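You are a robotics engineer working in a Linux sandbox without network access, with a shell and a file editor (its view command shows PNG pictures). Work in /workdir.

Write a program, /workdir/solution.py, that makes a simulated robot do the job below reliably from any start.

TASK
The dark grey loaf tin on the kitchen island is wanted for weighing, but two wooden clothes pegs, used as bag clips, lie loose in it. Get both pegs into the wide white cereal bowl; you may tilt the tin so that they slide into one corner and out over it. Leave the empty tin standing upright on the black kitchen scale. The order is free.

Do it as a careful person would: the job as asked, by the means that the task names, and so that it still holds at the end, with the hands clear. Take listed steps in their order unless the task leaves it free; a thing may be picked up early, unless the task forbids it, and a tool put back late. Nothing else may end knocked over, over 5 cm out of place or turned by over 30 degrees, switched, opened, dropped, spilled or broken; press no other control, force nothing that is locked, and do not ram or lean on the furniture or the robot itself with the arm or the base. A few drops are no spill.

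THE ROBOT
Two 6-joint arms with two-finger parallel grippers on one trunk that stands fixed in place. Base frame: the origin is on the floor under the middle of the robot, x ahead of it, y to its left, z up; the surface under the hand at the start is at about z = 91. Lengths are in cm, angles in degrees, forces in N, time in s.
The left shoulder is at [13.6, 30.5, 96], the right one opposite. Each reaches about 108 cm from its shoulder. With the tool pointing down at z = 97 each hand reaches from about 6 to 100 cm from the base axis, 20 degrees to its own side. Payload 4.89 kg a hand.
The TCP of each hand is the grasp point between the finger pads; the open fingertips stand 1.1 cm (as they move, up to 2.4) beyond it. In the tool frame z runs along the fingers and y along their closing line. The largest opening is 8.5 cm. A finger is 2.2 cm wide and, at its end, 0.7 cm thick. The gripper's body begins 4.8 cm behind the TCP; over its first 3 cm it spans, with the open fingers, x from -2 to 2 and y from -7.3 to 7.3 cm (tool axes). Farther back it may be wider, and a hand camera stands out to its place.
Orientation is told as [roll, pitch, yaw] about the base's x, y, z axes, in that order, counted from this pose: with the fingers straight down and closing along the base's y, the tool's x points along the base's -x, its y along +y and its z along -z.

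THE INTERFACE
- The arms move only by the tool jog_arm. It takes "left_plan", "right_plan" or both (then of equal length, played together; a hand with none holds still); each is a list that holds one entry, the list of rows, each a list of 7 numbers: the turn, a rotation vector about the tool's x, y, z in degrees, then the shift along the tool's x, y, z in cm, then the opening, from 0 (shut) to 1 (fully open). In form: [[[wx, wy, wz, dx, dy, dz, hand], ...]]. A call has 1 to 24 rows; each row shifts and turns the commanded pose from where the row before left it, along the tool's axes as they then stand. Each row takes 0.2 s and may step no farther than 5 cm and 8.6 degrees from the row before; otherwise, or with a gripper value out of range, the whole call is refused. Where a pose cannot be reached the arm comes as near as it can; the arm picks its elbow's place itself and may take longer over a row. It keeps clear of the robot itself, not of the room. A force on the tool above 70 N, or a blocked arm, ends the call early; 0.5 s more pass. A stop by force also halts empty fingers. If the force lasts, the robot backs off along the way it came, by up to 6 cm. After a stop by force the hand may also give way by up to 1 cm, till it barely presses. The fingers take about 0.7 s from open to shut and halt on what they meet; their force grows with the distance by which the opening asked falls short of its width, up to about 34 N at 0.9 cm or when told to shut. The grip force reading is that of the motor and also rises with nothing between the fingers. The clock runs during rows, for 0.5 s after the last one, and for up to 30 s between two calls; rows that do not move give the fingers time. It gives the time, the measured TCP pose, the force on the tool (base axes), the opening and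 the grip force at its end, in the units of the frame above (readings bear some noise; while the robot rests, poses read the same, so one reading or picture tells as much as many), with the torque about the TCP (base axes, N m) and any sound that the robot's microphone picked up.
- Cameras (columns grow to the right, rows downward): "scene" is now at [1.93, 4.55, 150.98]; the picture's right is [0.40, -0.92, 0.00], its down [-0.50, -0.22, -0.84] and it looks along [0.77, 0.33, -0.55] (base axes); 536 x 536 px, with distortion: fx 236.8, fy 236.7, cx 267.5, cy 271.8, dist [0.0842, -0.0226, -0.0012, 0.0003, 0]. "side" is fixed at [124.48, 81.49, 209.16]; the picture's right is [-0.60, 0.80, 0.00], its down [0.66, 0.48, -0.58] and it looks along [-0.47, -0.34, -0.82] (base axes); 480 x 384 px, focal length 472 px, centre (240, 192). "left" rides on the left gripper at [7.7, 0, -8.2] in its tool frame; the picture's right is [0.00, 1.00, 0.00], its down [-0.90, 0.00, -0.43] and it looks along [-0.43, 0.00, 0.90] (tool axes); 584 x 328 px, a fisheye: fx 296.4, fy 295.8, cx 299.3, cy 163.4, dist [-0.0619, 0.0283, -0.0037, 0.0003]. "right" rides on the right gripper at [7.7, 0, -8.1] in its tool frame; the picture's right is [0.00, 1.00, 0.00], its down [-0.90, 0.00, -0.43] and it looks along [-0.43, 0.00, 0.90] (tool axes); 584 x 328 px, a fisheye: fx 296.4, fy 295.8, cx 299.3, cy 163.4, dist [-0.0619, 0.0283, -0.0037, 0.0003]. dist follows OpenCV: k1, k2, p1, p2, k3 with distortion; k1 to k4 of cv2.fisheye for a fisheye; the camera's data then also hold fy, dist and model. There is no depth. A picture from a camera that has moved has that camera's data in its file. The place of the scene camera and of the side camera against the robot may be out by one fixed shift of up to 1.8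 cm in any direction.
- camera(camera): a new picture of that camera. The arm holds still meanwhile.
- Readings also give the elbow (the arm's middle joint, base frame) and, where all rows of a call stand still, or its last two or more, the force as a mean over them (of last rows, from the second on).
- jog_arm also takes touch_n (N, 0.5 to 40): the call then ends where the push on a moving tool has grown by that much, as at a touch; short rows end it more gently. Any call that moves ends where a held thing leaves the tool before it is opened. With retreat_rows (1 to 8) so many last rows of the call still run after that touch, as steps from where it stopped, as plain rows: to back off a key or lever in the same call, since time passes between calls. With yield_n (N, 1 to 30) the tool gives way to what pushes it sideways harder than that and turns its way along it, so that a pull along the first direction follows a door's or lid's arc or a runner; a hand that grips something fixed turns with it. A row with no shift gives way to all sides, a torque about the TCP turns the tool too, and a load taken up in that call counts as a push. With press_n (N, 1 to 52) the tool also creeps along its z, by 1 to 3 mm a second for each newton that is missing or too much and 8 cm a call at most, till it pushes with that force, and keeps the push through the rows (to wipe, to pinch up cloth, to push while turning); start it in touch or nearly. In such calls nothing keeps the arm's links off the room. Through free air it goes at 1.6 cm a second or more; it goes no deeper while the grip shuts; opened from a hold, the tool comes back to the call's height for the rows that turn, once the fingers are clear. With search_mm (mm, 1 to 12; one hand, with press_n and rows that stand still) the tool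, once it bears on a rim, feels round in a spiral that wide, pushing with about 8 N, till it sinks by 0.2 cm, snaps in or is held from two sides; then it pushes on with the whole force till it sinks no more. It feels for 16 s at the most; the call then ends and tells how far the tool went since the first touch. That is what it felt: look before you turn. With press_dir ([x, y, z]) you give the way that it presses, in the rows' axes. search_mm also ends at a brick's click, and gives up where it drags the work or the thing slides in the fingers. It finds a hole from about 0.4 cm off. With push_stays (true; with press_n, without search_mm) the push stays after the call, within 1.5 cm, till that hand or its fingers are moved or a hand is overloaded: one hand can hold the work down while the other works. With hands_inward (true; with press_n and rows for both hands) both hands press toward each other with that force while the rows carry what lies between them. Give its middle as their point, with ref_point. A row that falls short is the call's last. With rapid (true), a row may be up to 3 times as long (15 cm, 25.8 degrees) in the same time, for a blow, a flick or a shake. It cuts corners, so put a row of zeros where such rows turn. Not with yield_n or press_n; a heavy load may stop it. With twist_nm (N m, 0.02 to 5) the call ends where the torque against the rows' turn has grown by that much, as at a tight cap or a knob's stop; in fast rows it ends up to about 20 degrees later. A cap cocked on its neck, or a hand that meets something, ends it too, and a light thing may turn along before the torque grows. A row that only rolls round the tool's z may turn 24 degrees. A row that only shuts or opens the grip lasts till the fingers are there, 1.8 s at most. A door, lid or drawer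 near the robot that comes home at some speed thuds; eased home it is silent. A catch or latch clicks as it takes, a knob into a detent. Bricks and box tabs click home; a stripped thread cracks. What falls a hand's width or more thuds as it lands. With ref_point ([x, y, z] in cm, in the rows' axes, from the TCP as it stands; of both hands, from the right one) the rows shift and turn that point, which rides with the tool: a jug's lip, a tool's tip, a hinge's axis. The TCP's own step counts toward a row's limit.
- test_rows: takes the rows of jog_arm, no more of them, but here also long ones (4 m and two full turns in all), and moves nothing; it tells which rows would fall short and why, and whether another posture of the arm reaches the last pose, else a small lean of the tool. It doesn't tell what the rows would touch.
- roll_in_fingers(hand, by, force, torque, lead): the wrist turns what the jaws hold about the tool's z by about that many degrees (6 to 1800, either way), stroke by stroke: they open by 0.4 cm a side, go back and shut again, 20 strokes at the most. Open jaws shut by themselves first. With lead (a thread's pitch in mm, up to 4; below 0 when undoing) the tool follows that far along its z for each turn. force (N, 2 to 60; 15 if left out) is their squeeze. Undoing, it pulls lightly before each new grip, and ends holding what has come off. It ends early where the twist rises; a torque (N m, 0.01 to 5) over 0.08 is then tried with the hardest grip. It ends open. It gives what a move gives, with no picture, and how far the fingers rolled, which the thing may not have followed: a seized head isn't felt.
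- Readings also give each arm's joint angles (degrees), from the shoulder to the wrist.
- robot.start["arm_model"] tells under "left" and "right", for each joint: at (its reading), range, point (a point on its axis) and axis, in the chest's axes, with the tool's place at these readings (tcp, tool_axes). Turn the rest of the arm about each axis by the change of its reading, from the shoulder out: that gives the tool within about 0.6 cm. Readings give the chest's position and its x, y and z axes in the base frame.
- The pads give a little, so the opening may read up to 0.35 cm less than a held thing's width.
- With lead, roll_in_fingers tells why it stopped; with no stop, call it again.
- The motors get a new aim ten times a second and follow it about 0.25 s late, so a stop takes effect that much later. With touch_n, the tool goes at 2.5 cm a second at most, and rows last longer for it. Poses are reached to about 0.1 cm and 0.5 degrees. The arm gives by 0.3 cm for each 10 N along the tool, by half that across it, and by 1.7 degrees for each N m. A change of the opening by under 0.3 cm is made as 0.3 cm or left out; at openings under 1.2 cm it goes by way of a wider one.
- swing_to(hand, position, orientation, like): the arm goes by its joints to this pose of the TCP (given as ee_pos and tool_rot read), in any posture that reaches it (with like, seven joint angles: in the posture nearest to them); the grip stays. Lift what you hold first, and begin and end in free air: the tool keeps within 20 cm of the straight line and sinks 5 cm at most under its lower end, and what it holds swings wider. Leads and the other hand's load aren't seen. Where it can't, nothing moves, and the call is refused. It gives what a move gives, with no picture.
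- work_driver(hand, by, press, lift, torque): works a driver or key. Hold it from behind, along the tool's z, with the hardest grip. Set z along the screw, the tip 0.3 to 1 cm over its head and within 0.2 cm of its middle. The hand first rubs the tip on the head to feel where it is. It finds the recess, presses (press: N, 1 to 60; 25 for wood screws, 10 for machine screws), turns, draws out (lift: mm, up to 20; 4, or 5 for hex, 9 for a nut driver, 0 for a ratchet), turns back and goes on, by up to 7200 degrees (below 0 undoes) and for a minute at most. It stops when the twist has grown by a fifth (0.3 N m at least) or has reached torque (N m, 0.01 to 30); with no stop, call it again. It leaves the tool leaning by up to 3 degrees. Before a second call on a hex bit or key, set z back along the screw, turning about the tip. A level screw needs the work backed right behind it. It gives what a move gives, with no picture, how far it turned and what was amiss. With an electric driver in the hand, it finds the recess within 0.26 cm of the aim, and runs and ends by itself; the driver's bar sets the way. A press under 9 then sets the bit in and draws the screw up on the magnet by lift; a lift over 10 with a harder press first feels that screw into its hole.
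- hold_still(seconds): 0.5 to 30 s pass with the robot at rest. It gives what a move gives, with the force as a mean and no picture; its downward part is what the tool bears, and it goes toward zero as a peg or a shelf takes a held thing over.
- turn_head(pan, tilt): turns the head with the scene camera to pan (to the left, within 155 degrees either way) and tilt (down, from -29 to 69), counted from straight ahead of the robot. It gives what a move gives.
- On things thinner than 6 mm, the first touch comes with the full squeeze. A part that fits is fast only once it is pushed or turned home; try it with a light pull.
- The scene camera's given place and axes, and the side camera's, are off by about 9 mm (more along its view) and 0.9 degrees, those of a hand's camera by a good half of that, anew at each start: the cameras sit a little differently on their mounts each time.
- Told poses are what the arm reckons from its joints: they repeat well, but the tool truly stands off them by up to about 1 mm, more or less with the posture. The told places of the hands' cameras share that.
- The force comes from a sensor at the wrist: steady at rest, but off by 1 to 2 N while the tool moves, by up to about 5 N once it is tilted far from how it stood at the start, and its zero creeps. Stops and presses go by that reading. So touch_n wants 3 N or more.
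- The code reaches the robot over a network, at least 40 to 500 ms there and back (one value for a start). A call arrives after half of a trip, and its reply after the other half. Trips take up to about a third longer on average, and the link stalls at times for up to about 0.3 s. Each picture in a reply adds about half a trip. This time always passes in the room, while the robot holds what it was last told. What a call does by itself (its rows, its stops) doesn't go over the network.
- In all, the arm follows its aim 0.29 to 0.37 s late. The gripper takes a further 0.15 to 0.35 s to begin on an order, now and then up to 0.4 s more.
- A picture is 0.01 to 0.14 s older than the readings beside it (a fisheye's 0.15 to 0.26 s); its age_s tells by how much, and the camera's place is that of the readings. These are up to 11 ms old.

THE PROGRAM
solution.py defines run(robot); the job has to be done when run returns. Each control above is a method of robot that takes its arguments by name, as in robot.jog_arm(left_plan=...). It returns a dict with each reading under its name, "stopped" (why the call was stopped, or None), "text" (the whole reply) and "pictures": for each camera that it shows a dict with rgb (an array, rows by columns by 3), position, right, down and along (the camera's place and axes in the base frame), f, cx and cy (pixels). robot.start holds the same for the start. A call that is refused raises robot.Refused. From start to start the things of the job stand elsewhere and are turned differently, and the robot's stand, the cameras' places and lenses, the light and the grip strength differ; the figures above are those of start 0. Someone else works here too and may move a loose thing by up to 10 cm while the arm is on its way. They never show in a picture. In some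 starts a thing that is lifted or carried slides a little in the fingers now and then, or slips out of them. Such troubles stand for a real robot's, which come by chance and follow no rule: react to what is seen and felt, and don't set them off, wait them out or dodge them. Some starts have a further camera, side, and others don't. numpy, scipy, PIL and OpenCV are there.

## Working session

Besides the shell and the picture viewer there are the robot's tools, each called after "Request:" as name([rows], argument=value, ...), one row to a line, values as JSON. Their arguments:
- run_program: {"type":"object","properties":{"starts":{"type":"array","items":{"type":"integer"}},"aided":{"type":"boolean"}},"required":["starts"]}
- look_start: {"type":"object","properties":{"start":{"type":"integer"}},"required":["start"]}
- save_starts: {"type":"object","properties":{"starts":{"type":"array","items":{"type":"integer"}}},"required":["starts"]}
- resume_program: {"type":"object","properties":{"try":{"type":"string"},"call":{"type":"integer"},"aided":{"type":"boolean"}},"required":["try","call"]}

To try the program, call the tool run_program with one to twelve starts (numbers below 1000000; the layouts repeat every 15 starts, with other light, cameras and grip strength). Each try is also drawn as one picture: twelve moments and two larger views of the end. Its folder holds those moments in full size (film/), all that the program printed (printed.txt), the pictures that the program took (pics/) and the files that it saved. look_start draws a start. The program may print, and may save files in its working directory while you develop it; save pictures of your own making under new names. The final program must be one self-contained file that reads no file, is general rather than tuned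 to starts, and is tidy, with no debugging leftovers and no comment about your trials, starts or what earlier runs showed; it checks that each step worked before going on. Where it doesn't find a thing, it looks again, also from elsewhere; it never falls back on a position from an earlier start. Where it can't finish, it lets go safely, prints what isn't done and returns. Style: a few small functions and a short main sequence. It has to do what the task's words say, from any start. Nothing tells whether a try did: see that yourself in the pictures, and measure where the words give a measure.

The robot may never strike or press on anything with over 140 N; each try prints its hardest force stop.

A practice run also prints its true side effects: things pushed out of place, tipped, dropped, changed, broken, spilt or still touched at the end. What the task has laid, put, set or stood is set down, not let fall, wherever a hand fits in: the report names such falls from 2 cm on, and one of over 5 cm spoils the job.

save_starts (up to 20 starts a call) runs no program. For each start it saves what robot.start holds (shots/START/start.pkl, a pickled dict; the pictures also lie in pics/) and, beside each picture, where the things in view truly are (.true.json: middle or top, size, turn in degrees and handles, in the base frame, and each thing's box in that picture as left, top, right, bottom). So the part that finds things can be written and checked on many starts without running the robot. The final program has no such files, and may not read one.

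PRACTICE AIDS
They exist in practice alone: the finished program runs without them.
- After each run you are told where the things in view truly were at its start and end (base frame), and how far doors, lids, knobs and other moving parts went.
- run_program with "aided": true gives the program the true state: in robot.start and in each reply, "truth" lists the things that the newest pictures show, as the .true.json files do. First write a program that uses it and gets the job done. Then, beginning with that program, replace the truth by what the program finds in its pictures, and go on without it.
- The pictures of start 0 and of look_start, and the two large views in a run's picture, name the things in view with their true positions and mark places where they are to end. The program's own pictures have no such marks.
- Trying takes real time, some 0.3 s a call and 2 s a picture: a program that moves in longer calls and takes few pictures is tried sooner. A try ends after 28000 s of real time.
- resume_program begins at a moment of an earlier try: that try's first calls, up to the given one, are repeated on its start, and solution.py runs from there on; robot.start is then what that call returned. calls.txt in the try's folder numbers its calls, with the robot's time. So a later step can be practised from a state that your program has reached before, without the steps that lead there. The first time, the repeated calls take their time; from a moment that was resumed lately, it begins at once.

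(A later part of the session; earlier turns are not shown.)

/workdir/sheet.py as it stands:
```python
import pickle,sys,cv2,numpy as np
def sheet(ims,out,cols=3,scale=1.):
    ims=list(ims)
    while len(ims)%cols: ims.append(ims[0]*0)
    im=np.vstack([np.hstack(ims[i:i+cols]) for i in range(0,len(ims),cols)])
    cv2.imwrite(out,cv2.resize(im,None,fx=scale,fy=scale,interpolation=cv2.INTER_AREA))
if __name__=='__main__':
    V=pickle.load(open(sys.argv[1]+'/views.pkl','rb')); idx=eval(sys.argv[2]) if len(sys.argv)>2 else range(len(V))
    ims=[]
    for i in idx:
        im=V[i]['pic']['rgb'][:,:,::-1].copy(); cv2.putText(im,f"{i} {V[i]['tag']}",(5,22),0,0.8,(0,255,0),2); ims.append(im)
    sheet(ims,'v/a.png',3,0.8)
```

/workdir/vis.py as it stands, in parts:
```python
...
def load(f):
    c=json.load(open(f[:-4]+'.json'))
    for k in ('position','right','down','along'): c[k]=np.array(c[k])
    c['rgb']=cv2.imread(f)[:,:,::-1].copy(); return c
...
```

Request:
run_program(starts=[1,2,3,4,5,6,8,9,10,11,13,14], aided=true)

```text
start 1: the program ran to its end; ended at 130 s after 101 calls; force stops 0; side effects: none; picture: runs/007_start1/film.png
truly, at the start (base frame, cm): clothes peg middle [70.6, 27.0, 91.9], turned 135.0 degrees; cereal bowl middle [73.4, 6.6, 94.1], turned 124.0 degrees; clothes peg middle [77.6, 34.1, 91.9], turned 135.0 degrees; loaf tin middle [74.1, 30.5, 94.5], turned -135.0 degrees; kitchen scale pan top [105.1, 39.2, 94.0], turned -135.0 degrees; radio crank middle [48.5, -10.6, 102.1], turned to -0.0 degrees (shut 0.0, open 360.0); radio switch middle [48.2, -4.7, 94.3], turned to -0.0 degrees (shut 0.0, open 30.0); radio band dial middle [44.8, -8.0, 94.0], turned to 0.0 degrees (shut 0.0, open 120.0); crank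 weather radio middle [50.9, -8.2, 95.8], turned -135.0 degrees
truly, at the end (base frame, cm): clothes peg middle [72.6, 6.0, 92.1], turned 136.0 degrees; cereal bowl middle [73.4, 6.6, 94.1], turned 124.0 degrees; clothes peg middle [74.3, 7.4, 92.3], turned 133.0 degrees; loaf tin middle [105.0, 38.9, 97.5], turned -135.0 degrees; kitchen scale pan top [105.1, 39.2, 94.0], turned -135.0 degrees; kitchen scale tare button middle [94.7, 42.3, 94.1], slid to -0.0 (shut 0.0, open 0.2); kitchen scale middle [103.8, 40.4, 92.5], turned -135.0 degrees; coffee mill crank middle [117.6, 51.4, 105.9], turned to -0.0 degrees (shut 0.0, open 360.0); radio crank middle [48.5, -10.6, 102.1], turned to -0.0 degrees (shut 0.0, open 360.0); coffee mill middle [124.3, 56.7, 100.3], turned -135.0 degrees; grey pastry board middle [119.4, 19.2, 91.6], turned 139.0 degrees; grounds cup middle [123.3, 57.7, 94.1], turned 135.0 degrees
truly, parts that move: radio crank turns from 0 (shut) to 360 (open) degrees: -0 at the start, -0 to -0 on the way, -0 at the end; radio switch turns from 0 (shut) to 30 (open) degrees: -0 at the start, -0 to -0 on the way, -0 at the end; radio band dial turns from 0 (shut) to 120 (open) degrees: 0 at the start, 0 to 0 on the way, 0 at the end; kitchen scale tare button slides from 0 (shut) to 2 (open) mm: -0 at the start, -0 to -0 on the way, -0 at the end; coffee mill crank turns from 0 (shut) to 360 (open) degrees: -0 at the start, -0 to -0 on the way, -0 at the end; island middle top drawer slides from 0 (shut) to 390 (open) mm: 0 at the start, 0 to 0 on the way, 0 at the end; island right drawer slides from 0 (shut) to 390 (open) mm: 0 at the start, 0 to 0 on the way, 0 at the end

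start 2: the program ran to its end; ended at 106 s after 101 calls; force stops 0; side effects: none; picture: runs/007_start2/film.png
truly, at the start (base frame, cm): clothes peg middle [70.2, 34.4, 91.9], turned 135.0 degrees; cereal bowl middle [47.2, 16.2, 94.1], turned -28.0 degrees; clothes peg middle [77.3, 41.5, 91.9], turned 135.0 degrees; loaf tin middle [73.8, 38.0, 94.5], turned -135.0 degrees; kitchen scale pan top [104.7, 46.6, 94.0], turned -135.0 degrees; radio crank middle [48.2, -3.2, 102.1], turned to -0.0 degrees (shut 0.0, open 360.0); radio band dial middle [44.5, -0.6, 94.0], turned to 0.0 degrees (shut 0.0, open 120.0); crank weather radio middle [50.6, -0.8, 95.8], turned -135.0 degrees; radio switch middle [47.9, 2.7, 94.3], turned to -0.0 degrees (shut 0.0, open 30.0); nickel coin middle [54.2, -9.1, 91.1], turned -137.0 degrees; nickel coin middle [57.7, -9.6, 91.1], turned 117.0 degrees; penny coin middle [56.8, -12.4, 91.1], turned 155.0 degrees; quarter coin middle [59.6, -6.3, 91.1], turned 136.0 degrees; quarter coin middle [60.1, -10.6, 91.1], turned 83.0 degrees; penny coin middle [61.3, -8.4, 91.1], turned 102.0 degrees; quarter coin middle [58.5, -15.1, 91.1], turned -171.0 degrees
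truly, at the end (base frame, cm): clothes peg middle [46.3, 15.4, 92.1], turned 134.0 degrees; cereal bowl middle [47.1, 16.1, 94.1], turned -28.0 degrees; clothes peg middle [47.8, 16.8, 92.1], turned 134.0 degrees; loaf tin middle [104.5, 46.6, 97.5], turned -135.0 degrees; kitchen scale pan top [104.7, 46.6, 94.0], turned -135.0 degrees; kitchen scale tare button middle [94.3, 49.7, 94.1], slid to -0.0 (shut 0.0, open 0.2); kitchen scale middle [103.5, 47.9, 92.5], turned -135.0 degrees; coffee mill crank middle [117.2, 58.8, 105.9], turned to -0.0 degrees (shut 0.0, open 360.0); coffee mill middle [124.0, 64.1, 100.3], turned -135.0 degrees; radio crank middle [48.2, -3.2, 102.1], turned to -0.0 degrees (shut 0.0, open 360.0); grey pastry board middle [119.0, 26.7, 91.6], turned 139.0 degrees; grounds cup middle [123.0, 65.1, 94.1], turned 135.0 degrees; coin bank lid middle [70.6, -21.1, 101.9], turned to -0.0 degrees (shut 0.0, open 90.0)
truly, parts that move: radio crank turns from 0 (shut) to 360 (open) degrees: -0 at the start, -0 to -0 on the way, -0 at the end; radio band dial turns from 0 (shut) to 120 (open) degrees: 0 at the start, 0 to 0 on the way, 0 at the end; radio switch turns from 0 (shut) to 30 (open) degrees: -0 at the start, -0 to -0 on the way, -0 at the end; kitchen scale tare button slides from 0 (shut) to 2 (open) mm: -0 at the start, -0 to -0 on the way, -0 at the end; coin bank lid turns from 0 (shut) to 90 (open) degrees: -0 at the start, -0 to -0 on the way, -0 at the end; coffee mill crank turns from 0 (shut) to 360 (open) degrees: -0 at the start, -0 to -0 on the way, -0 at the end

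start 3: the program ran to its end; ended at 109 s after 101 calls; force stops 0; side effects: none; picture: runs/007_start3/film.png
truly, at the start (base frame, cm): clothes peg middle [73.4, 24.2, 91.9], turned 135.0 degrees; cereal bowl middle [65.0, 7.3, 94.1], turned -40.0 degrees; clothes peg middle [80.5, 31.3, 91.9], turned 135.0 degrees; loaf tin middle [76.9, 27.7, 94.5], turned -135.0 degrees; kitchen scale pan top [107.9, 36.3, 94.0], turned -135.0 degrees; radio crank middle [51.4, -13.4, 102.1], turned to -0.0 degrees (shut 0.0, open 360.0); radio band dial middle [47.6, -10.9, 94.0], turned to 0.0 degrees (shut 0.0, open 120.0); radio switch middle [51.1, -7.5, 94.3], turned to -0.0 degrees (shut 0.0, open 30.0); crank weather radio middle [53.7, -11.0, 95.8], turned -135.0 degrees; nickel coin middle [57.8, -19.7, 91.1], turned -137.0 degrees; nickel coin middle [61.2, -20.2, 91.1], turned 117.0 degrees; quarter coin middle [63.1, -16.9, 91.1], turned 136.0 degrees; penny coin middle [60.3, -23.0, 91.1], turned 155.0 degrees
truly, at the end (base frame, cm): clothes peg middle [64.3, 6.5, 92.3], turned 134.0 degrees; cereal bowl middle [65.0, 7.3, 94.1], turned -40.0 degrees; clothes peg middle [65.7, 8.0, 92.1], turned 130.0 degrees; loaf tin middle [107.9, 36.4, 97.5], turned -135.0 degrees; kitchen scale pan top [107.9, 36.3, 94.0], turned -135.0 degrees; kitchen scale tare button middle [97.5, 39.4, 94.1], slid to -0.0 (shut 0.0, open 0.2); kitchen scale middle [106.6, 37.6, 92.5], turned -135.0 degrees; coffee mill crank middle [120.4, 48.5, 105.9], turned to -0.0 degrees (shut 0.0, open 360.0); radio crank middle [51.4, -13.4, 102.1], turned to -0.0 degrees (shut 0.0, open 360.0); coffee mill middle [127.1, 53.9, 100.3], turned -135.0 degrees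; grounds cup middle [126.1, 54.9, 94.1], turned 135.0 degrees; grey pastry board middle [122.2, 16.4, 91.6], turned 139.0 degrees; radio band dial middle [47.6, -10.9, 94.0], turned to 0.0 degrees (shut 0.0, open 120.0)
truly, parts that move: radio crank turns from 0 (shut) to 360 (open) degrees: -0 at the start, -0 to -0 on the way, -0 at the end; radio band dial turns from 0 (shut) to 120 (open) degrees: 0 at the start, 0 to 0 on the way, 0 at the end; radio switch turns from 0 (shut) to 30 (open) degrees: -0 at the start, -0 to -0 on the way, -0 at the end; kitchen scale tare button slides from 0 (shut) to 2 (open) mm: -0 at the start, -0 to -0 on the way, -0 at the end; coffee mill crank turns from 0 (shut) to 360 (open) degrees: -0 at the start, -0 to -0 on the way, -0 at the end

start 4: the program ran to its end; ended at 110 s after 98 calls; force stops 0; side effects: none; picture: runs/007_start4/film.png
truly, at the start (base frame, cm): clothes peg middle [59.5, 38.0, 91.9], turned 135.0 degrees; cereal bowl middle [56.0, 14.7, 94.1], turned 135.0 degrees; clothes peg middle [66.6, 45.1, 91.9], turned 135.0 degrees; loaf tin middle [63.1, 41.6, 94.5], turned -135.0 degrees; kitchen scale pan top [94.0, 50.2, 94.0], turned -135.0 degrees; radio crank middle [37.5, 0.4, 102.1], turned to -0.0 degrees (shut 0.0, open 360.0); crank weather radio middle [39.9, 2.8, 95.8], turned -135.0 degrees; radio switch middle [37.2, 6.3, 94.3], turned to -0.0 degrees (shut 0.0, open 30.0); radio band dial middle [33.8, 3.0, 94.0], turned to 0.0 degrees (shut 0.0, open 120.0)
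truly, at the end (base frame, cm): clothes peg middle [55.3, 13.9, 92.3], turned 134.0 degrees; cereal bowl middle [56.0, 14.7, 94.1], turned 135.0 degrees; clothes peg middle [56.8, 15.4, 92.3], turned 135.0 degrees; loaf tin middle [93.8, 50.3, 97.5], turned -135.0 degrees; kitchen scale pan top [94.0, 50.2, 94.0], turned -135.0 degrees; kitchen scale tare button middle [83.6, 53.3, 94.1], slid to -0.0 (shut 0.0, open 0.2); coffee mill crank middle [106.5, 62.4, 105.9], turned to -0.0 degrees (shut 0.0, open 360.0); kitchen scale middle [92.8, 51.5, 92.5], turned -135.0 degrees; coffee mill middle [113.3, 67.7, 100.3], turned -135.0 degrees; grey pastry board middle [108.3, 30.3, 91.6], turned 139.0 degrees; grounds cup middle [112.3, 68.7, 94.1], turned 135.0 degrees
truly, parts that move: radio crank turns from 0 (shut) to 360 (open) degrees: -0 at the start, -0 to -0 on the way, -0 at the end; radio switch turns from 0 (shut) to 30 (open) degrees: -0 at the start, -0 to -0 on the way, -0 at the end; radio band dial turns from 0 (shut) to 120 (open) degrees: 0 at the start, 0 to 0 on the way, 0 at the end; kitchen scale tare button slides from 0 (shut) to 2 (open) mm: -0 at the start, -0 to -0 on the way, -0 at the end; coffee mill crank turns from 0 (shut) to 360 (open) degrees: -0 at the start, -0 to -0 on the way, -0 at the end

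start 5: the program ran to its end; ended at 140 s after 101 calls; force stops 0; side effects: none; picture: runs/007_start5/film.png
truly, at the start (base frame, cm): clothes peg middle [73.5, 24.0, 91.9], turned 135.0 degrees; cereal bowl middle [67.5, 4.7, 94.1], turned 50.0 degrees; clothes peg middle [80.6, 31.1, 91.9], turned 135.0 degrees; loaf tin middle [77.1, 27.6, 94.5], turned -135.0 degrees; kitchen scale pan top [108.0, 36.2, 94.0], turned -135.0 degrees; radio crank middle [51.5, -13.6, 102.1], turned to -0.0 degrees (shut 0.0, open 360.0); radio band dial middle [47.8, -11.0, 94.0], turned to 0.0 degrees (shut 0.0, open 120.0); radio switch middle [51.2, -7.7, 94.3], turned to -0.0 degrees (shut 0.0, open 30.0); crank weather radio middle [53.9, -11.2, 95.8], turned -135.0 degrees
truly, at the end (base frame, cm): clothes peg middle [66.5, 3.9, 92.1], turned 135.0 degrees; cereal bowl middle [67.4, 4.6, 94.1], turned 50.0 degrees; clothes peg middle [68.2, 5.3, 92.2], turned 135.0 degrees; loaf tin middle [107.9, 36.3, 97.5], turned -135.0 degrees; kitchen scale pan top [108.0, 36.2, 94.0], turned -135.0 degrees; kitchen scale tare button middle [97.6, 39.3, 94.1], slid to -0.0 (shut 0.0, open 0.2); kitchen scale middle [106.8, 37.5, 92.5], turned -135.0 degrees; coffee mill crank middle [120.5, 48.4, 105.9], turned to -0.0 degrees (shut 0.0, open 360.0); radio crank middle [51.5, -13.6, 102.1], turned to -0.0 degrees (shut 0.0, open 360.0); radio band dial middle [47.8, -11.0, 94.0], turned to 0.0 degrees (shut 0.0, open 120.0); crank weather radio middle [53.9, -11.2, 95.8], turned -135.0 degrees; coffee mill middle [127.3, 53.7, 100.3], turned -135.0 degrees; radio switch middle [51.2, -7.7, 94.3], turned to -0.0 degrees (shut 0.0, open 30.0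); grounds cup middle [126.3, 54.7, 94.1], turned 135.0 degrees; grey pastry board middle [122.3, 16.3, 91.6], turned 139.0 degrees; nickel coin middle [64.8, -26.8, 91.1], turned -137.0 degrees
truly, parts that move: radio crank turns from 0 (shut) to 360 (open) degrees: -0 at the start, -0 to -0 on the way, -0 at the end; radio band dial turns from 0 (shut) to 120 (open) degrees: 0 at the start, 0 to 0 on the way, 0 at the end; radio switch turns from 0 (shut) to 30 (open) degrees: -0 at the start, -0 to -0 on the way, -0 at the end; kitchen scale tare button slides from 0 (shut) to 2 (open) mm: -0 at the start, -0 to -0 on the way, -0 at the end; coffee mill crank turns from 0 (shut) to 360 (open) degrees: -0 at the start, -0 to -0 on the way, -0 at the end; island middle second drawer slides from 0 (shut) to 390 (open) mm: 0 at the start, 0 to 0 on the way, 0 at the end

start 6: the program ran to its end; ended at 122 s after 101 calls; force stops 0; side effects: none; picture: runs/007_start6/film.png
truly, at the start (base frame, cm): clothes peg middle [71.2, 23.1, 91.9], turned 135.0 degrees; cereal bowl middle [66.5, 2.6, 94.1], turned -125.0 degrees; clothes peg middle [78.3, 30.2, 91.9], turned 135.0 degrees; loaf tin middle [74.7, 26.7, 94.5], turned -135.0 degrees; kitchen scale pan top [105.7, 35.3, 94.0], turned -135.0 degrees; radio crank middle [49.2, -14.5, 102.1], turned to -0.0 degrees (shut 0.0, open 360.0); radio band dial middle [45.4, -11.9, 94.0], turned to 0.0 degrees (shut 0.0, open 120.0); radio switch middle [48.9, -8.6, 94.3], turned to -0.0 degrees (shut 0.0, open 30.0); crank weather radio middle [51.5, -12.1, 95.8], turned -135.0 degrees
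truly, at the end (base frame, cm): clothes peg middle [65.6, 1.8, 92.1], turned 136.0 degrees; cereal bowl middle [66.4, 2.5, 94.1], turned -126.0 degrees; clothes peg middle [67.2, 3.2, 92.3], turned 135.0 degrees; loaf tin middle [105.6, 35.4, 97.5], turned -135.0 degrees; kitchen scale pan top [105.7, 35.3, 94.0], turned -135.0 degrees; kitchen scale tare button middle [95.3, 38.4, 94.1], slid to -0.0 (shut 0.0, open 0.2); kitchen scale middle [104.4, 36.6, 92.5], turned -135.0 degrees; coffee mill crank middle [118.2, 47.5, 105.9], turned to -0.0 degrees (shut 0.0, open 360.0); radio crank middle [49.2, -14.5, 102.1], turned to -0.0 degrees (shut 0.0, open 360.0); coffee mill middle [124.9, 52.8, 100.3], turned -135.0 degrees; radio band dial middle [45.4, -11.9, 94.0], turned to 0.0 degrees (shut 0.0, open 120.0); crank weather radio middle [51.5, -12.1, 95.8], turned -135.0 degrees; grounds cup middle [124.0, 53.8, 94.1], turned 135.0 degrees; grey pastry board middle [120.0, 15.3, 91.6], turned 139.0 degrees
truly, parts that move: radio crank turns from 0 (shut) to 360 (open) degrees: -0 at the start, -0 to -0 on the way, -0 at the end; radio band dial turns from 0 (shut) to 120 (open) degrees: 0 at the start, 0 to 0 on the way, 0 at the end; radio switch turns from 0 (shut) to 30 (open) degrees: -0 at the start, -0 to -0 on the way, -0 at the end; kitchen scale tare button slides from 0 (shut) to 2 (open) mm: -0 at the start, -0 to -0 on the way, -0 at the end; coffee mill crank turns from 0 (shut) to 360 (open) degrees: -0 at the start, -0 to -0 on the way, -0 at the end

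start 8: the program ran to its end; ended at 129 s after 95 calls; force stops 0; side effects: none; picture: runs/007_start8/film.png
truly, at the start (base frame, cm): clothes peg middle [55.9, 34.6, 91.9], turned 135.0 degrees; cereal bowl middle [52.4, 11.2, 94.1], turned 135.0 degrees; clothes peg middle [63.0, 41.6, 91.9], turned 135.0 degrees; loaf tin middle [59.5, 38.1, 94.5], turned -135.0 degrees; kitchen scale pan top [90.4, 46.7, 94.0], turned -135.0 degrees; radio crank middle [33.9, -3.0, 102.1], turned to -0.0 degrees (shut 0.0, open 360.0); crank weather radio middle [36.3, -0.6, 95.8], turned -135.0 degrees; radio switch middle [33.6, 2.9, 94.3], turned to -0.0 degrees (shut 0.0, open 30.0); radio band dial middle [30.2, -0.5, 94.0], turned to 0.0 degrees (shut 0.0, open 120.0); mug middle [67.7, -3.3, 95.8], turned -165.0 degrees
truly, at the end (base frame, cm): clothes peg middle [51.6, 10.5, 92.1], turned 138.0 degrees; cereal bowl middle [52.3, 11.1, 94.1], turned 134.0 degrees; clothes peg middle [53.2, 11.9, 92.3], turned 135.0 degrees; loaf tin middle [90.3, 46.9, 97.5], turned -136.0 degrees; kitchen scale pan top [90.4, 46.7, 94.0], turned -135.0 degrees; coffee mill crank middle [102.9, 58.9, 105.9], turned to -0.0 degrees (shut 0.0, open 360.0); kitchen scale tare button middle [80.0, 49.8, 94.1], slid to -0.0 (shut 0.0, open 0.2); kitchen scale middle [89.2, 48.0, 92.5], turned -135.0 degrees; coffee mill middle [109.7, 64.3, 100.3], turned -135.0 degrees; radio crank middle [33.9, -3.0, 102.1], turned to -0.0 degrees (shut 0.0, open 360.0); grounds cup middle [108.7, 65.3, 94.1], turned 135.0 degrees; nickel coin middle [57.8, -26.8, 91.1], turned -137.0 degrees; grey pastry board middle [104.7, 26.8, 91.6], turned 139.0 degrees; penny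 coin middle [60.3, -30.1, 91.1], turned 155.0 degrees; quarter coin middle [62.1, -32.8, 91.1], turned -171.0 degrees; nickel coin middle [61.2, -27.3, 91.1], turned 117.0 degrees
truly, parts that move: radio crank turns from 0 (shut) to 360 (open) degrees: -0 at the start, -0 to -0 on the way, -0 at the end; radio switch turns from 0 (shut) to 30 (open) degrees: -0 at the start, -0 to -0 on the way, -0 at the end; radio band dial turns from 0 (shut) to 120 (open) degrees: 0 at the start, 0 to 0 on the way, 0 at the end; coin bank lid turns from 0 (shut) to 90 (open) degrees: -0 at the start, -0 to -0 on the way, -0 at the end; kitchen scale tare button slides from 0 (shut) to 2 (open) mm: -0 at the start, -0 to -0 on the way, -0 at the end; coffee mill crank turns from 0 (shut) to 360 (open) degrees: -0 at the start, -0 to -0 on the way, -0 at the end; island right drawer slides from 0 (shut) to 390 (open) mm: 0 at the start, 0 to 0 on the way, 0 at the end; island middle top drawer slides from 0 (shut) to 390 (open) mm: 0 at the start, 0 to 0 on the way, 0 at the end

start 9: the program ran to its end; ended at 109 s after 97 calls; force stops 0; side effects: none; picture: runs/007_start9/film.png
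truly, at the start (base frame, cm): clothes peg middle [60.7, 36.8, 91.9], turned 135.0 degrees; cereal bowl middle [59.5, 10.0, 94.1], turned 44.0 degrees; clothes peg middle [67.8, 43.9, 91.9], turned 135.0 degrees; loaf tin middle [64.3, 40.4, 94.5], turned -135.0 degrees; kitchen scale pan top [95.2, 49.0, 94.0], turned -135.0 degrees; radio crank middle [38.7, -0.8, 102.1], turned to -0.0 degrees (shut 0.0, open 360.0); crank weather radio middle [41.1, 1.6, 95.8], turned -135.0 degrees; radio switch middle [38.4, 5.1, 94.3], turned to -0.0 degrees (shut 0.0, open 30.0); radio band dial middle [35.0, 1.8, 94.0], turned to 0.0 degrees (shut 0.0, open 120.0); mug middle [72.5, -1.1, 95.8], turned -165.0 degrees
truly, at the end (base frame, cm): clothes peg middle [58.8, 9.3, 92.1], turned 136.0 degrees; cereal bowl middle [59.5, 10.0, 94.1], turned 44.0 degrees; clothes peg middle [60.2, 10.8, 92.1], turned 133.0 degrees; loaf tin middle [94.9, 48.3, 97.5], turned -135.0 degrees; kitchen scale pan top [95.2, 49.0, 94.0], turned -135.0 degrees; kitchen scale tare button middle [84.8, 52.1, 94.1], slid to -0.0 (shut 0.0, open 0.2); coffee mill crank middle [107.7, 61.2, 105.9], turned to -0.0 degrees (shut 0.0, open 360.0); kitchen scale middle [94.0, 50.3, 92.5], turned -135.0 degrees; coffee mill middle [114.5, 66.5, 100.3], turned -135.0 degrees; radio crank middle [38.7, -0.8, 102.1], turned to -0.0 degrees (shut 0.0, open 360.0); grey pastry board middle [109.5, 29.1, 91.6], turned 139.0 degrees; nickel coin middle [61.3, -23.3, 91.1], turned -137.0 degrees; grounds cup middle [113.5, 67.5, 94.1], turned 135.0 degrees; penny coin middle [63.9, -26.5, 91.1], turned 155.0 degrees; quarter coin middle [65.6, -29.3, 91.1], turned -171.0 degrees; nickel coin middle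 [64.8, -23.8, 91.1], turned 117.0 degrees
truly, parts that move: radio crank turns from 0 (shut) to 360 (open) degrees: -0 at the start, -0 to -0 on the way, -0 at the end; radio switch turns from 0 (shut) to 30 (open) degrees: -0 at the start, -0 to -0 on the way, -0 at the end; radio band dial turns from 0 (shut) to 120 (open) degrees: 0 at the start, 0 to 0 on the way, 0 at the end; kitchen scale tare button slides from 0 (shut) to 2 (open) mm: -0 at the start, -0 to -0 on the way, -0 at the end; coffee mill crank turns from 0 (shut) to 360 (open) degrees: -0 at the start, -0 to -0 on the way, -0 at the end

start 10: the program ran to its end; ended at 139 s after 99 calls; force stops 0; side effects: none; picture: runs/007_start10/film.png
truly, at the start (base frame, cm): clothes peg middle [65.8, 31.7, 91.9], turned 135.0 degrees; cereal bowl middle [60.7, 10.7, 94.1], turned 39.0 degrees; clothes peg middle [72.9, 38.8, 91.9], turned 135.0 degrees; loaf tin middle [69.4, 35.3, 94.5], turned -135.0 degrees; kitchen scale pan top [100.3, 43.9, 94.0], turned -135.0 degrees; radio crank middle [43.8, -5.9, 102.1], turned to -0.0 degrees (shut 0.0, open 360.0); crank weather radio middle [46.2, -3.5, 95.8], turned -135.0 degrees; radio switch middle [43.5, 0.0, 94.3], turned to -0.0 degrees (shut 0.0, open 30.0); radio band dial middle [40.1, -3.3, 94.0], turned to 0.0 degrees (shut 0.0, open 120.0)
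truly, at the end (base frame, cm): clothes peg middle [59.9, 9.9, 92.1], turned 135.0 degrees; cereal bowl middle [60.7, 10.7, 94.1], turned 39.0 degrees; clothes peg middle [61.3, 11.6, 92.1], turned 134.0 degrees; loaf tin middle [100.1, 43.9, 97.5], turned -135.0 degrees; kitchen scale pan top [100.3, 43.9, 94.0], turned -135.0 degrees; kitchen scale tare button middle [89.9, 47.0, 94.1], slid to -0.0 (shut 0.0, open 0.2); coffee mill crank middle [112.8, 56.1, 105.9], turned to -0.0 degrees (shut 0.0, open 360.0); kitchen scale middle [99.1, 45.2, 92.5], turned -135.0 degrees; radio crank middle [43.8, -5.9, 102.1], turned to -0.0 degrees (shut 0.0, open 360.0); coffee mill middle [119.6, 61.4, 100.3], turned -135.0 degrees; grey pastry board middle [114.6, 24.0, 91.6], turned 139.0 degrees; grounds cup middle [118.6, 62.4, 94.1], turned 135.0 degrees; nickel coin middle [61.3, -23.3, 91.1], turned -137.0 degrees
truly, parts that move: radio crank turns from 0 (shut) to 360 (open) degrees: -0 at the start, -0 to -0 on the way, -0 at the end; radio switch turns from 0 (shut) to 30 (open) degrees: -0 at the start, -0 to -0 on the way, -0 at the end; radio band dial turns from 0 (shut) to 120 (open) degrees: 0 at the start, 0 to 0 on the way, 0 at the end; kitchen scale tare button slides from 0 (shut) to 2 (open) mm: -0 at the start, -0 to -0 on the way, -0 at the end; coffee mill crank turns from 0 (shut) to 360 (open) degrees: -0 at the start, -0 to -0 on the way, -0 at the end

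start 11: the program ran to its end; ended at 117 s after 102 calls; force stops 0; side effects: none; picture: runs/007_start11/film.png
truly, at the start (base frame, cm): clothes peg middle [70.1, 34.5, 91.9], turned 135.0 degrees; cereal bowl middle [69.4, 6.4, 94.1], turned -136.0 degrees; clothes peg middle [77.2, 41.6, 91.9], turned 135.0 degrees; loaf tin middle [73.7, 38.0, 94.5], turned -135.0 degrees; kitchen scale pan top [104.7, 46.7, 94.0], turned -135.0 degrees; radio crank middle [48.1, -3.1, 102.1], turned to -0.0 degrees (shut 0.0, open 360.0); radio band dial middle [44.4, -0.5, 94.0], turned to 0.0 degrees (shut 0.0, open 120.0); crank weather radio middle [50.5, -0.7, 95.8], turned -135.0 degrees; radio switch middle [47.8, 2.8, 94.3], turned to -0.0 degrees (shut 0.0, open 30.0)
truly, at the end (base frame, cm): clothes peg middle [68.6, 5.7, 92.1], turned 136.0 degrees; cereal bowl middle [69.4, 6.4, 94.1], turned -136.0 degrees; clothes peg middle [70.1, 7.2, 92.1], turned 134.0 degrees; loaf tin middle [104.6, 46.7, 97.5], turned -135.0 degrees; kitchen scale pan top [104.7, 46.7, 94.0], turned -135.0 degrees; kitchen scale tare button middle [94.2, 49.8, 94.1], slid to -0.0 (shut 0.0, open 0.2); kitchen scale middle [103.4, 47.9, 92.5], turned -135.0 degrees; coffee mill crank middle [117.1, 58.9, 105.9], turned to -0.0 degrees (shut 0.0, open 360.0); radio crank middle [48.1, -3.1, 102.1], turned to -0.0 degrees (shut 0.0, open 360.0); coffee mill middle [123.9, 64.2, 100.3], turned -135.0 degrees; grey pastry board middle [118.9, 26.7, 91.6], turned 139.0 degrees; grounds cup middle [122.9, 65.2, 94.1], turned 135.0 degrees
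truly, parts that move: radio crank turns from 0 (shut) to 360 (open) degrees: -0 at the start, -0 to -0 on the way, -0 at the end; radio band dial turns from 0 (shut) to 120 (open) degrees: 0 at the start, 0 to 0 on the way, 0 at the end; radio switch turns from 0 (shut) to 30 (open) degrees: -0 at the start, -0 to -0 on the way, -0 at the end; kitchen scale tare button slides from 0 (shut) to 2 (open) mm: -0 at the start, -0 to -0 on the way, -0 at the end; coffee mill crank turns from 0 (shut) to 360 (open) degrees: -0 at the start, -0 to -0 on the way, -0 at the end; island middle top drawer slides from 0 (shut) to 390 (open) mm: 0 at the start, 0 to 0 on the way, 0 at the end; island right drawer slides from 0 (shut) to 390 (open) mm: 0 at the start, 0 to 0 on the way, 0 at the end

start 13: the program ran to its end; ended at 118 s after 99 calls; force stops 0; side effects: none; picture: runs/007_start13/film.png
truly, at the start (base frame, cm): clothes peg middle [64.6, 33.0, 91.9], turned 135.0 degrees; cereal bowl middle [61.1, 9.6, 94.1], turned 135.0 degrees; clothes peg middle [71.7, 40.0, 91.9], turned 135.0 degrees; loaf tin middle [68.2, 36.5, 94.5], turned -135.0 degrees; kitchen scale pan top [99.1, 45.1, 94.0], turned -135.0 degrees; radio crank middle [42.6, -4.6, 102.1], turned to -0.0 degrees (shut 0.0, open 360.0); crank weather radio middle [45.0, -2.3, 95.8], turned -135.0 degrees; radio switch middle [42.3, 1.3, 94.3], turned to -0.0 degrees (shut 0.0, open 30.0); radio band dial middle [38.9, -2.1, 94.0], turned to 0.0 degrees (shut 0.0, open 120.0)
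truly, at the end (base frame, cm): clothes peg middle [60.2, 8.7, 92.3], turned 135.0 degrees; cereal bowl middle [61.1, 9.6, 94.1], turned 135.0 degrees; clothes peg middle [61.9, 10.4, 92.3], turned 135.0 degrees; loaf tin middle [99.0, 45.2, 97.5], turned -135.0 degrees; kitchen scale pan top [99.1, 45.1, 94.0], turned -135.0 degrees; kitchen scale tare button middle [88.7, 48.2, 94.1], slid to -0.0 (shut 0.0, open 0.2); coffee mill crank middle [111.6, 57.3, 105.9], turned to -0.0 degrees (shut 0.0, open 360.0); kitchen scale middle [97.9, 46.4, 92.5], turned -135.0 degrees; radio crank middle [42.6, -4.6, 102.1], turned to -0.0 degrees (shut 0.0, open 360.0); coffee mill middle [118.4, 62.6, 100.3], turned -135.0 degrees; nickel coin middle [61.3, -23.3, 91.1], turned -137.0 degrees; grey pastry board middle [113.4, 25.2, 91.6], turned 139.0 degrees; penny coin middle [63.9, -26.5, 91.1], turned 155.0 degrees; grounds cup middle [117.4, 63.6, 94.1], turned 135.0 degrees; quarter coin middle [65.6, -29.3, 91.1], turned -171.0 degrees; nickel coin middle [64.8, -23.8, 91.1], turned 117.0 degrees
truly, parts that move: radio crank turns from 0 (shut) to 360 (open) degrees: -0 at the start, -0 to -0 on the way, -0 at the end; radio switch turns from 0 (shut) to 30 (open) degrees: -0 at the start, -0 to -0 on the way, -0 at the end; radio band dial turns from 0 (shut) to 120 (open) degrees: 0 at the start, 0 to 0 on the way, 0 at the end; kitchen scale tare button slides from 0 (shut) to 2 (open) mm: -0 at the start, -0 to -0 on the way, -0 at the end; coffee mill crank turns from 0 (shut) to 360 (open) degrees: -0 at the start, -0 to -0 on the way, -0 at the end

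start 14: the program ran to its end; ended at 105 s after 103 calls; force stops 0; side effects: none; picture: runs/007_start14/film.png
truly, at the start (base frame, cm): clothes peg middle [69.9, 27.7, 91.9], turned 135.0 degrees; cereal bowl middle [74.1, 3.7, 94.1], turned -136.0 degrees; clothes peg middle [76.9, 34.8, 91.9], turned 135.0 degrees; loaf tin middle [73.4, 31.3, 94.5], turned -135.0 degrees; kitchen scale pan top [104.4, 39.9, 94.0], turned -135.0 degrees; radio crank middle [47.8, -9.9, 102.1], turned to -0.0 degrees (shut 0.0, open 360.0); radio switch middle [47.5, -4.0, 94.3], turned to -0.0 degrees (shut 0.0, open 30.0); radio band dial middle [44.1, -7.3, 94.0], turned to 0.0 degrees (shut 0.0, open 120.0); crank weather radio middle [50.2, -7.5, 95.8], turned -135.0 degrees
truly, at the end (base frame, cm): clothes peg middle [73.3, 2.9, 92.1], turned 135.0 degrees; cereal bowl middle [74.1, 3.7, 94.1], turned -136.0 degrees; clothes peg middle [74.8, 4.4, 92.3], turned 135.0 degrees; loaf tin middle [104.3, 40.0, 97.5], turned -135.0 degrees; kitchen scale pan top [104.4, 39.9, 94.0], turned -135.0 degrees; kitchen scale tare button middle [94.0, 43.0, 94.1], slid to -0.0 (shut 0.0, open 0.2); kitchen scale middle [103.1, 41.2, 92.5], turned -135.0 degrees; coffee mill crank middle [116.9, 52.1, 105.9], turned to -0.0 degrees (shut 0.0, open 360.0); radio crank middle [47.8, -9.9, 102.1], turned to -0.0 degrees (shut 0.0, open 360.0); coffee mill middle [123.6, 57.4, 100.3], turned -135.0 degrees; grounds cup middle [122.6, 58.4, 94.1], turned 135.0 degrees; grey pastry board middle [118.7, 19.9, 91.6], turned 139.0 degrees
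truly, parts that move: radio crank turns from 0 (shut) to 360 (open) degrees: -0 at the start, -0 to -0 on the way, -0 at the end; radio switch turns from 0 (shut) to 30 (open) degrees: -0 at the start, -0 to -0 on the way, -0 at the end; radio band dial turns from 0 (shut) to 120 (open) degrees: 0 at the start, 0 to 0 on the way, 0 at the end; kitchen scale tare button slides from 0 (shut) to 2 (open) mm: -0 at the start, -0 to -0 on the way, -0 at the end; coffee mill crank turns from 0 (shut) to 360 (open) degrees: -0 at the start, -0 to -0 on the way, -0 at the end; island middle second drawer slides from 0 (shut) to 390 (open) mm: 0 at the start, 0 to 0 on the way, 0 at the end
```

```bash
cd /workdir; grep -l 'MOVED\|!!' runs/007*/log.txt; grep -h 'MOVED\|!!' runs/007*/log.txt | cut -c1-300 | head; cat > slide.py <<'E'
import pickle,glob,numpy as np,sys
for d in sorted(glob.glob(sys.argv[1])):
    V=pickle.load(open(d+'/views.pkl','rb')); out=[]; ref=None
    for v in V:
        p,R=v['pose']
        if v['tag'] in('gripped','held','midway','overscale'):
            t=v['truth']['loaf tin'][0]; c=R.T@(t['centre']-p)
            if v['tag']=='gripped': ref=c
            else: out.append('%s t%d o%.2f'%((c-ref).round(1),t['tilt'],v['opening']))
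        if v['tag'] in('lifted','overbowl'):
            t=max(v['truth']['clothes peg'],key=lambda t:t['centre'][2]); c=R.T@(t['centre']-p)
            out.append('p%.1f,%.1f t%d'%(c[0],c[2],t['tilt']))
    print(d[-7:],' | '.join(out))
E
python3 slide.py 'runs/007*'
```

```text
_start1 p-0.0,2.0 t1 | p0.0,2.0 t0 | p0.0,2.0 t0 | p-0.1,2.0 t0 | [-0.2 -0.2  0.1] t2 o0.99 | [-0.6 -0.4  0.5] t4 o0.99 | [-1.4 -0.5  1. ] t5 o1.05
start10 p0.1,2.1 t0 | p0.1,2.1 t0 | p0.0,2.1 t0 | p0.0,2.1 t1 | [-0.1 -0.2  0.1] t2 o1.01 | [-0.1 -0.2  0.1] t2 o1.01 | [-0.1 -0.2  0.1] t2 o1.01
start11 p-0.0,2.1 t0 | p-0.0,2.1 t0 | p0.0,2.0 t0 | p-0.0,2.1 t1 | [-0.1 -0.1  0.1] t1 o0.99 | [-0.1 -0.2  0.2] t2 o0.99 | [-0.1 -0.2  0.1] t2 o0.99
start13 p0.0,2.1 t1 | p0.0,2.1 t0 | p-0.0,2.1 t0 | p0.0,2.1 t1 | [-0.  -0.2  0.1] t1 o0.99 | [-0.6 -0.4  0.5] t4 o0.99 | [-0.5 -0.4  0.6] t4 o0.99
start14 p0.0,2.2 t0 | p-0.1,2.2 t1 | p-0.0,2.2 t1 | p-0.0,2.2 t1 | [-0.9 -0.6  1. ] t6 o1.04 | [-0.8 -0.5  1. ] t5 o1.04 | [-0.8 -0.5  1. ] t5 o1.04
_start2 p0.0,2.2 t0 | p0.0,2.2 t0 | p0.1,2.1 t1 | p0.1,2.1 t1 | [-0.1 -0.1  0. ] t2 o1.04 | [-0.  -0.2  0.1] t1 o1.01 | [-0.1 -0.2  0.1] t1 o1.01
_start3 p0.0,2.2 t0 | p0.1,2.1 t0 | p-0.3,2.3 t2 | p-0.3,2.3 t2 | [-0.1 -0.1  0.2] t2 o1.00 | [-0.1 -0.2  0.2] t2 o1.00 | [-0.2 -0.2  0.2] t2 o1.00
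_start4 p-0.0,2.1 t0 | p-0.0,2.1 t0 | p0.1,2.0 t0 | p0.0,2.1 t0 | [-0.1 -0.3  0.1] t3 o0.99 | [-0.2 -0.2  0.1] t2 o0.99 | [-0.2 -0.2  0.2] t3 o0.99
_start5 p-0.0,2.2 t1 | p-0.0,2.1 t0 | p-0.0,2.1 t0 | p0.0,2.1 t0 | [-0.  -0.   0.1] t0 o1.09 | [-0.1  0.   0. ] t0 o1.09 | [ 0.  -0.   0.1] t0 o1.09
_start6 p-0.1,2.1 t1 | p-0.1,2.1 t1 | p0.1,2.1 t1 | p0.0,2.1 t1 | [-0. -0.  0.] t0 o1.04 | [-0.  -0.   0.1] t1 o1.04 | [ 0. -0.  0.] t1 o1.04
_start8 p-0.1,2.2 t0 | p-0.1,2.1 t0 | p0.1,2.1 t0 | p0.0,2.1 t1 | [-0.2 -0.1  0.1] t2 o1.03 | [-0.2 -0.2  0.1] t2 o1.03 | [-0.1 -0.3  0.1] t2 o0.99
_start9 p0.0,2.1 t1 | p0.0,2.2 t0 | p-0.1,2.1 t0 | p-0.0,2.2 t0 | [-0.  -0.   0.1] t1 o0.99 | [-0.1 -0.1  0.1] t1 o0.99 | [-1.5 -0.3  0.9] t4 o1.03
```

```bash
cd /workdir; cat > per.py <<'E'
import itertools
from collections import namedtuple

import cv2
import numpy as np
from scipy.ndimage import map_coordinates
from scipy.optimize import least_squares
from scipy.spatial.transform import Rotation

UP = np.array([0.0, 0.0, 1.0])
COUNTER = 91.0

Pose = namedtuple("Pose", "p R")
Shape = namedtuple("Shape", "rim foot normal inner white")


def turn(axis, degrees):
    return Rotation.from_rotvec(np.radians(degrees) * np.asarray(axis, float)).as_matrix()


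def make_shape(length, width, height, corner, taper, white=False):
    """The outline of an upright thing with rounded corners, about the middle of its foot."""
    core = np.array([length / 2 - corner, width / 2 - corner, 0])
    angle = np.linspace(0, 2 * np.pi, 3600, endpoint=False)
    ray = np.c_[np.cos(angle), np.sin(angle), 0 * angle]
    ring = np.sign(ray + 1e-9) * core + corner * ray
    run = np.r_[0, np.cumsum(np.linalg.norm(np.diff(ring, axis=0, append=ring[:1]), axis=1))]
    at = np.linspace(0, run[-1], 96, endpoint=False)
    ring = np.stack([np.interp(at, run[:-1], c, period=run[-1]) for c in ring.T], axis=1)
    normal = (ring - np.clip(ring, -core, core)) / corner
    return Shape(ring + height * UP, ring - taper * normal, normal, None, white)


TIN = make_shape(25, 13, 7, 1.5, 1.9)
SCALE = make_shape(20, 16, 3, 2.0, 0.8)
BOWL = make_shape(14.7, 14.7, 6.1, 7.35, 5, white=True)


class View:
    """A hand camera picture with the geometry to go between it and the room."""

    def __init__(self, picture, tool, opening, mount):
        self.cam, self.tool, self.opening = picture, tool, opening
        self.rgb = cv2.GaussianBlur(picture["rgb"].astype(np.float32), (0, 0), 0.8) + 8
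        self.set_mount(mount)

    def set_mount(self, mount):
        told = np.column_stack([self.cam[k] for k in ("right", "down", "along")])
        self.eye = self.cam["position"] + told @ mount[:3]
        self.axes = told @ turn(mount[3:], 1)
        return self

    def bend(self, angle):
        return angle * np.polyval([*self.cam["dist"][::-1], 1], angle ** 2)

    def pixels(self, points):
        x, y, z = np.moveaxis((points - self.eye) @ self.axes, -1, 0)
        r = np.hypot(x, y) + 1e-9
        k = self.bend(np.minimum(np.arctan2(r, z), 1.5)) / r
        return np.stack([self.cam["cx"] + self.cam["f"] * k * x, self.cam["cy"] + self.cam["fy"] * k * y], -1)

    def on_level(self, pixels, z):
        xy = (pixels - [self.cam["cx"], self.cam["cy"]]) / [self.cam["f"], self.cam["fy"]]
        r = np.linalg.norm(xy, axis=1) + 1e-9
        angles = np.linspace(0, 1.5, 300)
        angle = np.interp(r, self.bend(angles), angles)
        rays = np.c_[xy * (np.sin(angle) / r)[:, None], np.cos(angle)] @ self.axes.T
        return self.eye + rays * ((z - self.eye[2]) / np.minimum(rays[:, 2], -1e-3))[:, None]

    def sample(self, image, points):
        uv = self.pixels(points)
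        return map_coordinates(image, [uv[..., 1], uv[..., 0]], order=1, cval=np.nan)

    def hidden(self, held=None):
        """The pixels that show the gripper, a held tin or the lens's dark corners."""
        rows, cols = np.indices(self.rgb.shape[:2])
        mask = (np.hypot(cols - self.cam["cx"], rows - self.cam["cy"]) > self.cam["f"] * 0.98).astype(np.uint8)
        half = self.opening / 2
        parts = [((-1.3, 1.3), (half - 0.2, half + 1.0), (-5, 2.6)),
                 ((-1.6, 1.6), (half - 0.2, half + 1.8), (-5, 1.4)),
                 ((-2.0, 2.0), (half - 0.2, half + 2.8), (-6, -1.2)),
                 ((-2.0, 2.0), (0, 7.3), (-7, -3.4))]
        solids = [self.tool.p + np.array(list(itertools.product(*part))) * [1, side, 1] @ self.tool.R.T
                  for part in parts for side in (-1, 1)]
        if held is not None:
            solids.append(held.p + np.r_[TIN.rim + 0.5 * TIN.normal, TIN.foot] @ held.R.T)
        for solid in solids:
            cv2.fillConvexPoly(mask, cv2.convexHull(self.pixels(solid).astype(np.int32)), 1)
        return cv2.dilate(mask, np.ones((7, 7))) > 0


def calibrate(views):
    """The camera's offset on its mount that brings the counter's speckle to agree between views."""
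    cell, patch, slack = 0.15, 22, 22
    x, y = np.meshgrid(np.arange(30, 120, cell), np.arange(-25, 65, cell))
    grid = np.dstack([x, y, np.full_like(x, COUNTER)])
    maps = []
    for view in views:
        grey = np.where(view.hidden(), np.nan, np.log(view.rgb.mean(2)))
        plan = view.sample(grey, grid).astype(np.float32)
        plan[np.linalg.norm(grid - view.eye, axis=2) > 1.45 * (view.eye[2] - COUNTER)] = np.nan
        maps.append(plan)
    pairs = []
    for (a, map_a), (b, map_b) in itertools.combinations(zip(views, maps), 2):
        found = []
        reach = patch + slack
        for i, j in itertools.product(range(reach, len(grid) - reach, patch), repeat=2):
            piece = map_a[i - patch:i + patch + 1, j - patch:j + patch + 1]
            area = map_b[i - reach:i + reach + 1, j - reach:j + reach + 1]
            if np.isnan(area).any() or not piece.std() < 0.13:
                continue
            _, match, _, (dj, di) = cv2.minMaxLoc(cv2.matchTemplate(area, piece, cv2.TM_CCOEFF_NORMED))
            if match > 0.6:
                found.append([a.pixels(grid[i, j]), b.pixels(grid[i + di - slack, j + dj - slack])])
        if found:
            pairs.append((a, b, np.array(found)))

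    def misfit(mount):
        gaps = [(a.set_mount(mount).on_level(uv[:, 0], COUNTER)
                 - b.set_mount(mount).on_level(uv[:, 1], COUNTER)).ravel() for a, b, uv in pairs]
        return np.concatenate(gaps + [0.1 * mount])

    rough = least_squares(misfit, np.zeros(6), loss="soft_l1", f_scale=0.2).x
    mount = least_squares(misfit, rough, loss="cauchy", f_scale=0.1).x
    global DBG; r=misfit(mount)[:-6].reshape(-1,3); DBG=(len(r),np.mean(np.linalg.norm(r,axis=1)<0.25).round(2),[len(p[2]) for p in pairs])
    for view in views:
        view.set_mount(mount)
    return mount
E
cat > t1.py <<'E'
import pickle,glob,time,per
from per import *
from sheet import sheet
np.set_printoptions(suppress=True,precision=2,linewidth=200)
M={}
for d in sorted(glob.glob('runs/00[67]*')):
    V=pickle.load(open(d+'/views.pkl','rb'))
    mk=lambda v,m=np.zeros(6):View(v['pic'],Pose(*v['pose']),v['opening'],m)
    t=time.time(); m=calibrate([mk(v) for v in V[:4]]); dbg=per.DBG; t=time.time()-t
    m2=calibrate([mk(v) for v in V if v['tag'] in('survey','bowl','scale','end')])
    print(d[-7:],m,m2-m,dbg,round(t,1)); M[d]=m
pickle.dump(M,open('mounts.pkl','wb'))
ims=[]
for d in ['runs/007_start1','runs/007_start9']:
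  V=pickle.load(open(d+'/views.pkl','rb'))
  for i in (0,6,8,16,19,23):
    v=V[i]; w=mk(v,M[d]); im=v['pic']['rgb'][:,:,::-1].copy(); im=(255*(im/255.)**.7).astype(np.uint8)
    cs,_=cv2.findContours(w.hidden().astype(np.uint8),cv2.RETR_LIST,cv2.CHAIN_APPROX_NONE); cv2.drawContours(im,cs,-1,(255,0,0),1)
    for n,S,h,dy in (('loaf tin',TIN,3.5,0),('cereal bowl',BOWL,3.1,0),('kitchen scale',SCALE,1.5,90)):
        for t in v['truth'].get(n,[]):
            R=turn(UP,t['yaw']+dy); p=np.array(t['centre'])-h*UP
            for q in w.pixels(p+S.rim@R.T): cv2.circle(im,tuple(np.round(q).astype(int).tolist()),1,(0,0,255),-1)
    ims.append(im)
sheet(ims,'v/a.png',3,1)
E
python3 t1.py
```

```text
start12 [ 0.21  0.44 -0.22 -0.43  0.28  0.25] [-0.03 -0.05 -0.02 -0.05  0.03  0.01] (140, np.float64(0.86), [34, 43, 2, 36, 25]) 0.4
_start7 [-0.39 -0.74  0.81 -0.73  0.19  0.42] [-0.04  0.06  0.01  0.08  0.03  0.01] (99, np.float64(0.83), [19, 34, 2, 18, 26]) 0.3
_start1 [ 0.17  0.24 -0.53  0.59  0.07 -0.31] [-0.09 -0.3  -0.08 -0.38  0.11 -0.09] (54, np.float64(0.69), [9, 19, 2, 3, 21]) 0.3
start10 [ 0.39 -1.63  0.23 -2.89 -0.66 -0.38] [-0.43  1.6  -0.02  1.93  0.45  0.34] (62, np.float64(0.42), [3, 20, 1, 6, 32]) 0.3
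start11 [ 1.25  0.66 -0.48  0.53 -1.1  -0.6 ] [-1.02 -0.59  0.06 -0.85  1.11  0.11] (51, np.float64(0.45), [10, 16, 2, 4, 19]) 0.3
start13 [-0.24  0.01 -0.11 -0.44  0.   -0.84] [ 0.1   0.18  0.02  0.22 -0.15  0.01] (63, np.float64(0.46), [8, 19, 2, 7, 27]) 0.3
start14 [ 0.42  0.45  0.68  0.13 -0.48  0.24] [-0.09 -0.27 -0.11 -0.36  0.12 -0.06] (70, np.float64(0.73), [14, 23, 2, 6, 25]) 0.3
_start2 [ 0.29 -0.5  -0.03 -0.13 -0.06  0.28] [-0.04  0.03  0.01  0.04  0.05  0.01] (58, np.float64(0.79), [16, 13, 2, 27]) 0.3
_start3 [ 0.34  1.02  0.65 -0.29  0.3   0.62] [-0.03 -0.02 -0.03  0.    0.02  0.02] (111, np.float64(0.74), [31, 37, 4, 18, 21]) 0.4
_start4 [ 0.22  0.36 -1.76  0.25  0.02 -0.71] [-0.01 -0.18 -0.03 -0.21 -0.01 -0.08] (121, np.float64(0.76), [22, 46, 3, 22, 28]) 0.4
_start5 [-0.31  0.16 -0.25 -0.76 -0.41  0.04] [-0.08 -0.12 -0.04 -0.14  0.07 -0.03] (97, np.float64(0.75), [23, 37, 1, 15, 21]) 0.3
_start6 [ 0.11  0.08  1.86  0.36 -1.   -0.11] [ 0.04 -0.02  0.02 -0.02 -0.04 -0.03] (107, np.float64(0.76), [25, 42, 2, 12, 26]) 0.3
_start8 [ 0.09  0.54 -1.57  0.01  0.4  -0.15] [ 0.15 -0.1   0.02 -0.13 -0.18 -0.05] (120, np.float64(0.68), [21, 41, 2, 17, 39]) 0.3
_start9 [ 0.03 -0.28  0.75 -0.28  0.18  0.2 ] [-0.02 -0.03 -0.03 -0.02 -0.03 -0.08] (99, np.float64(0.58), [15, 35, 1, 19, 29]) 0.4
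```

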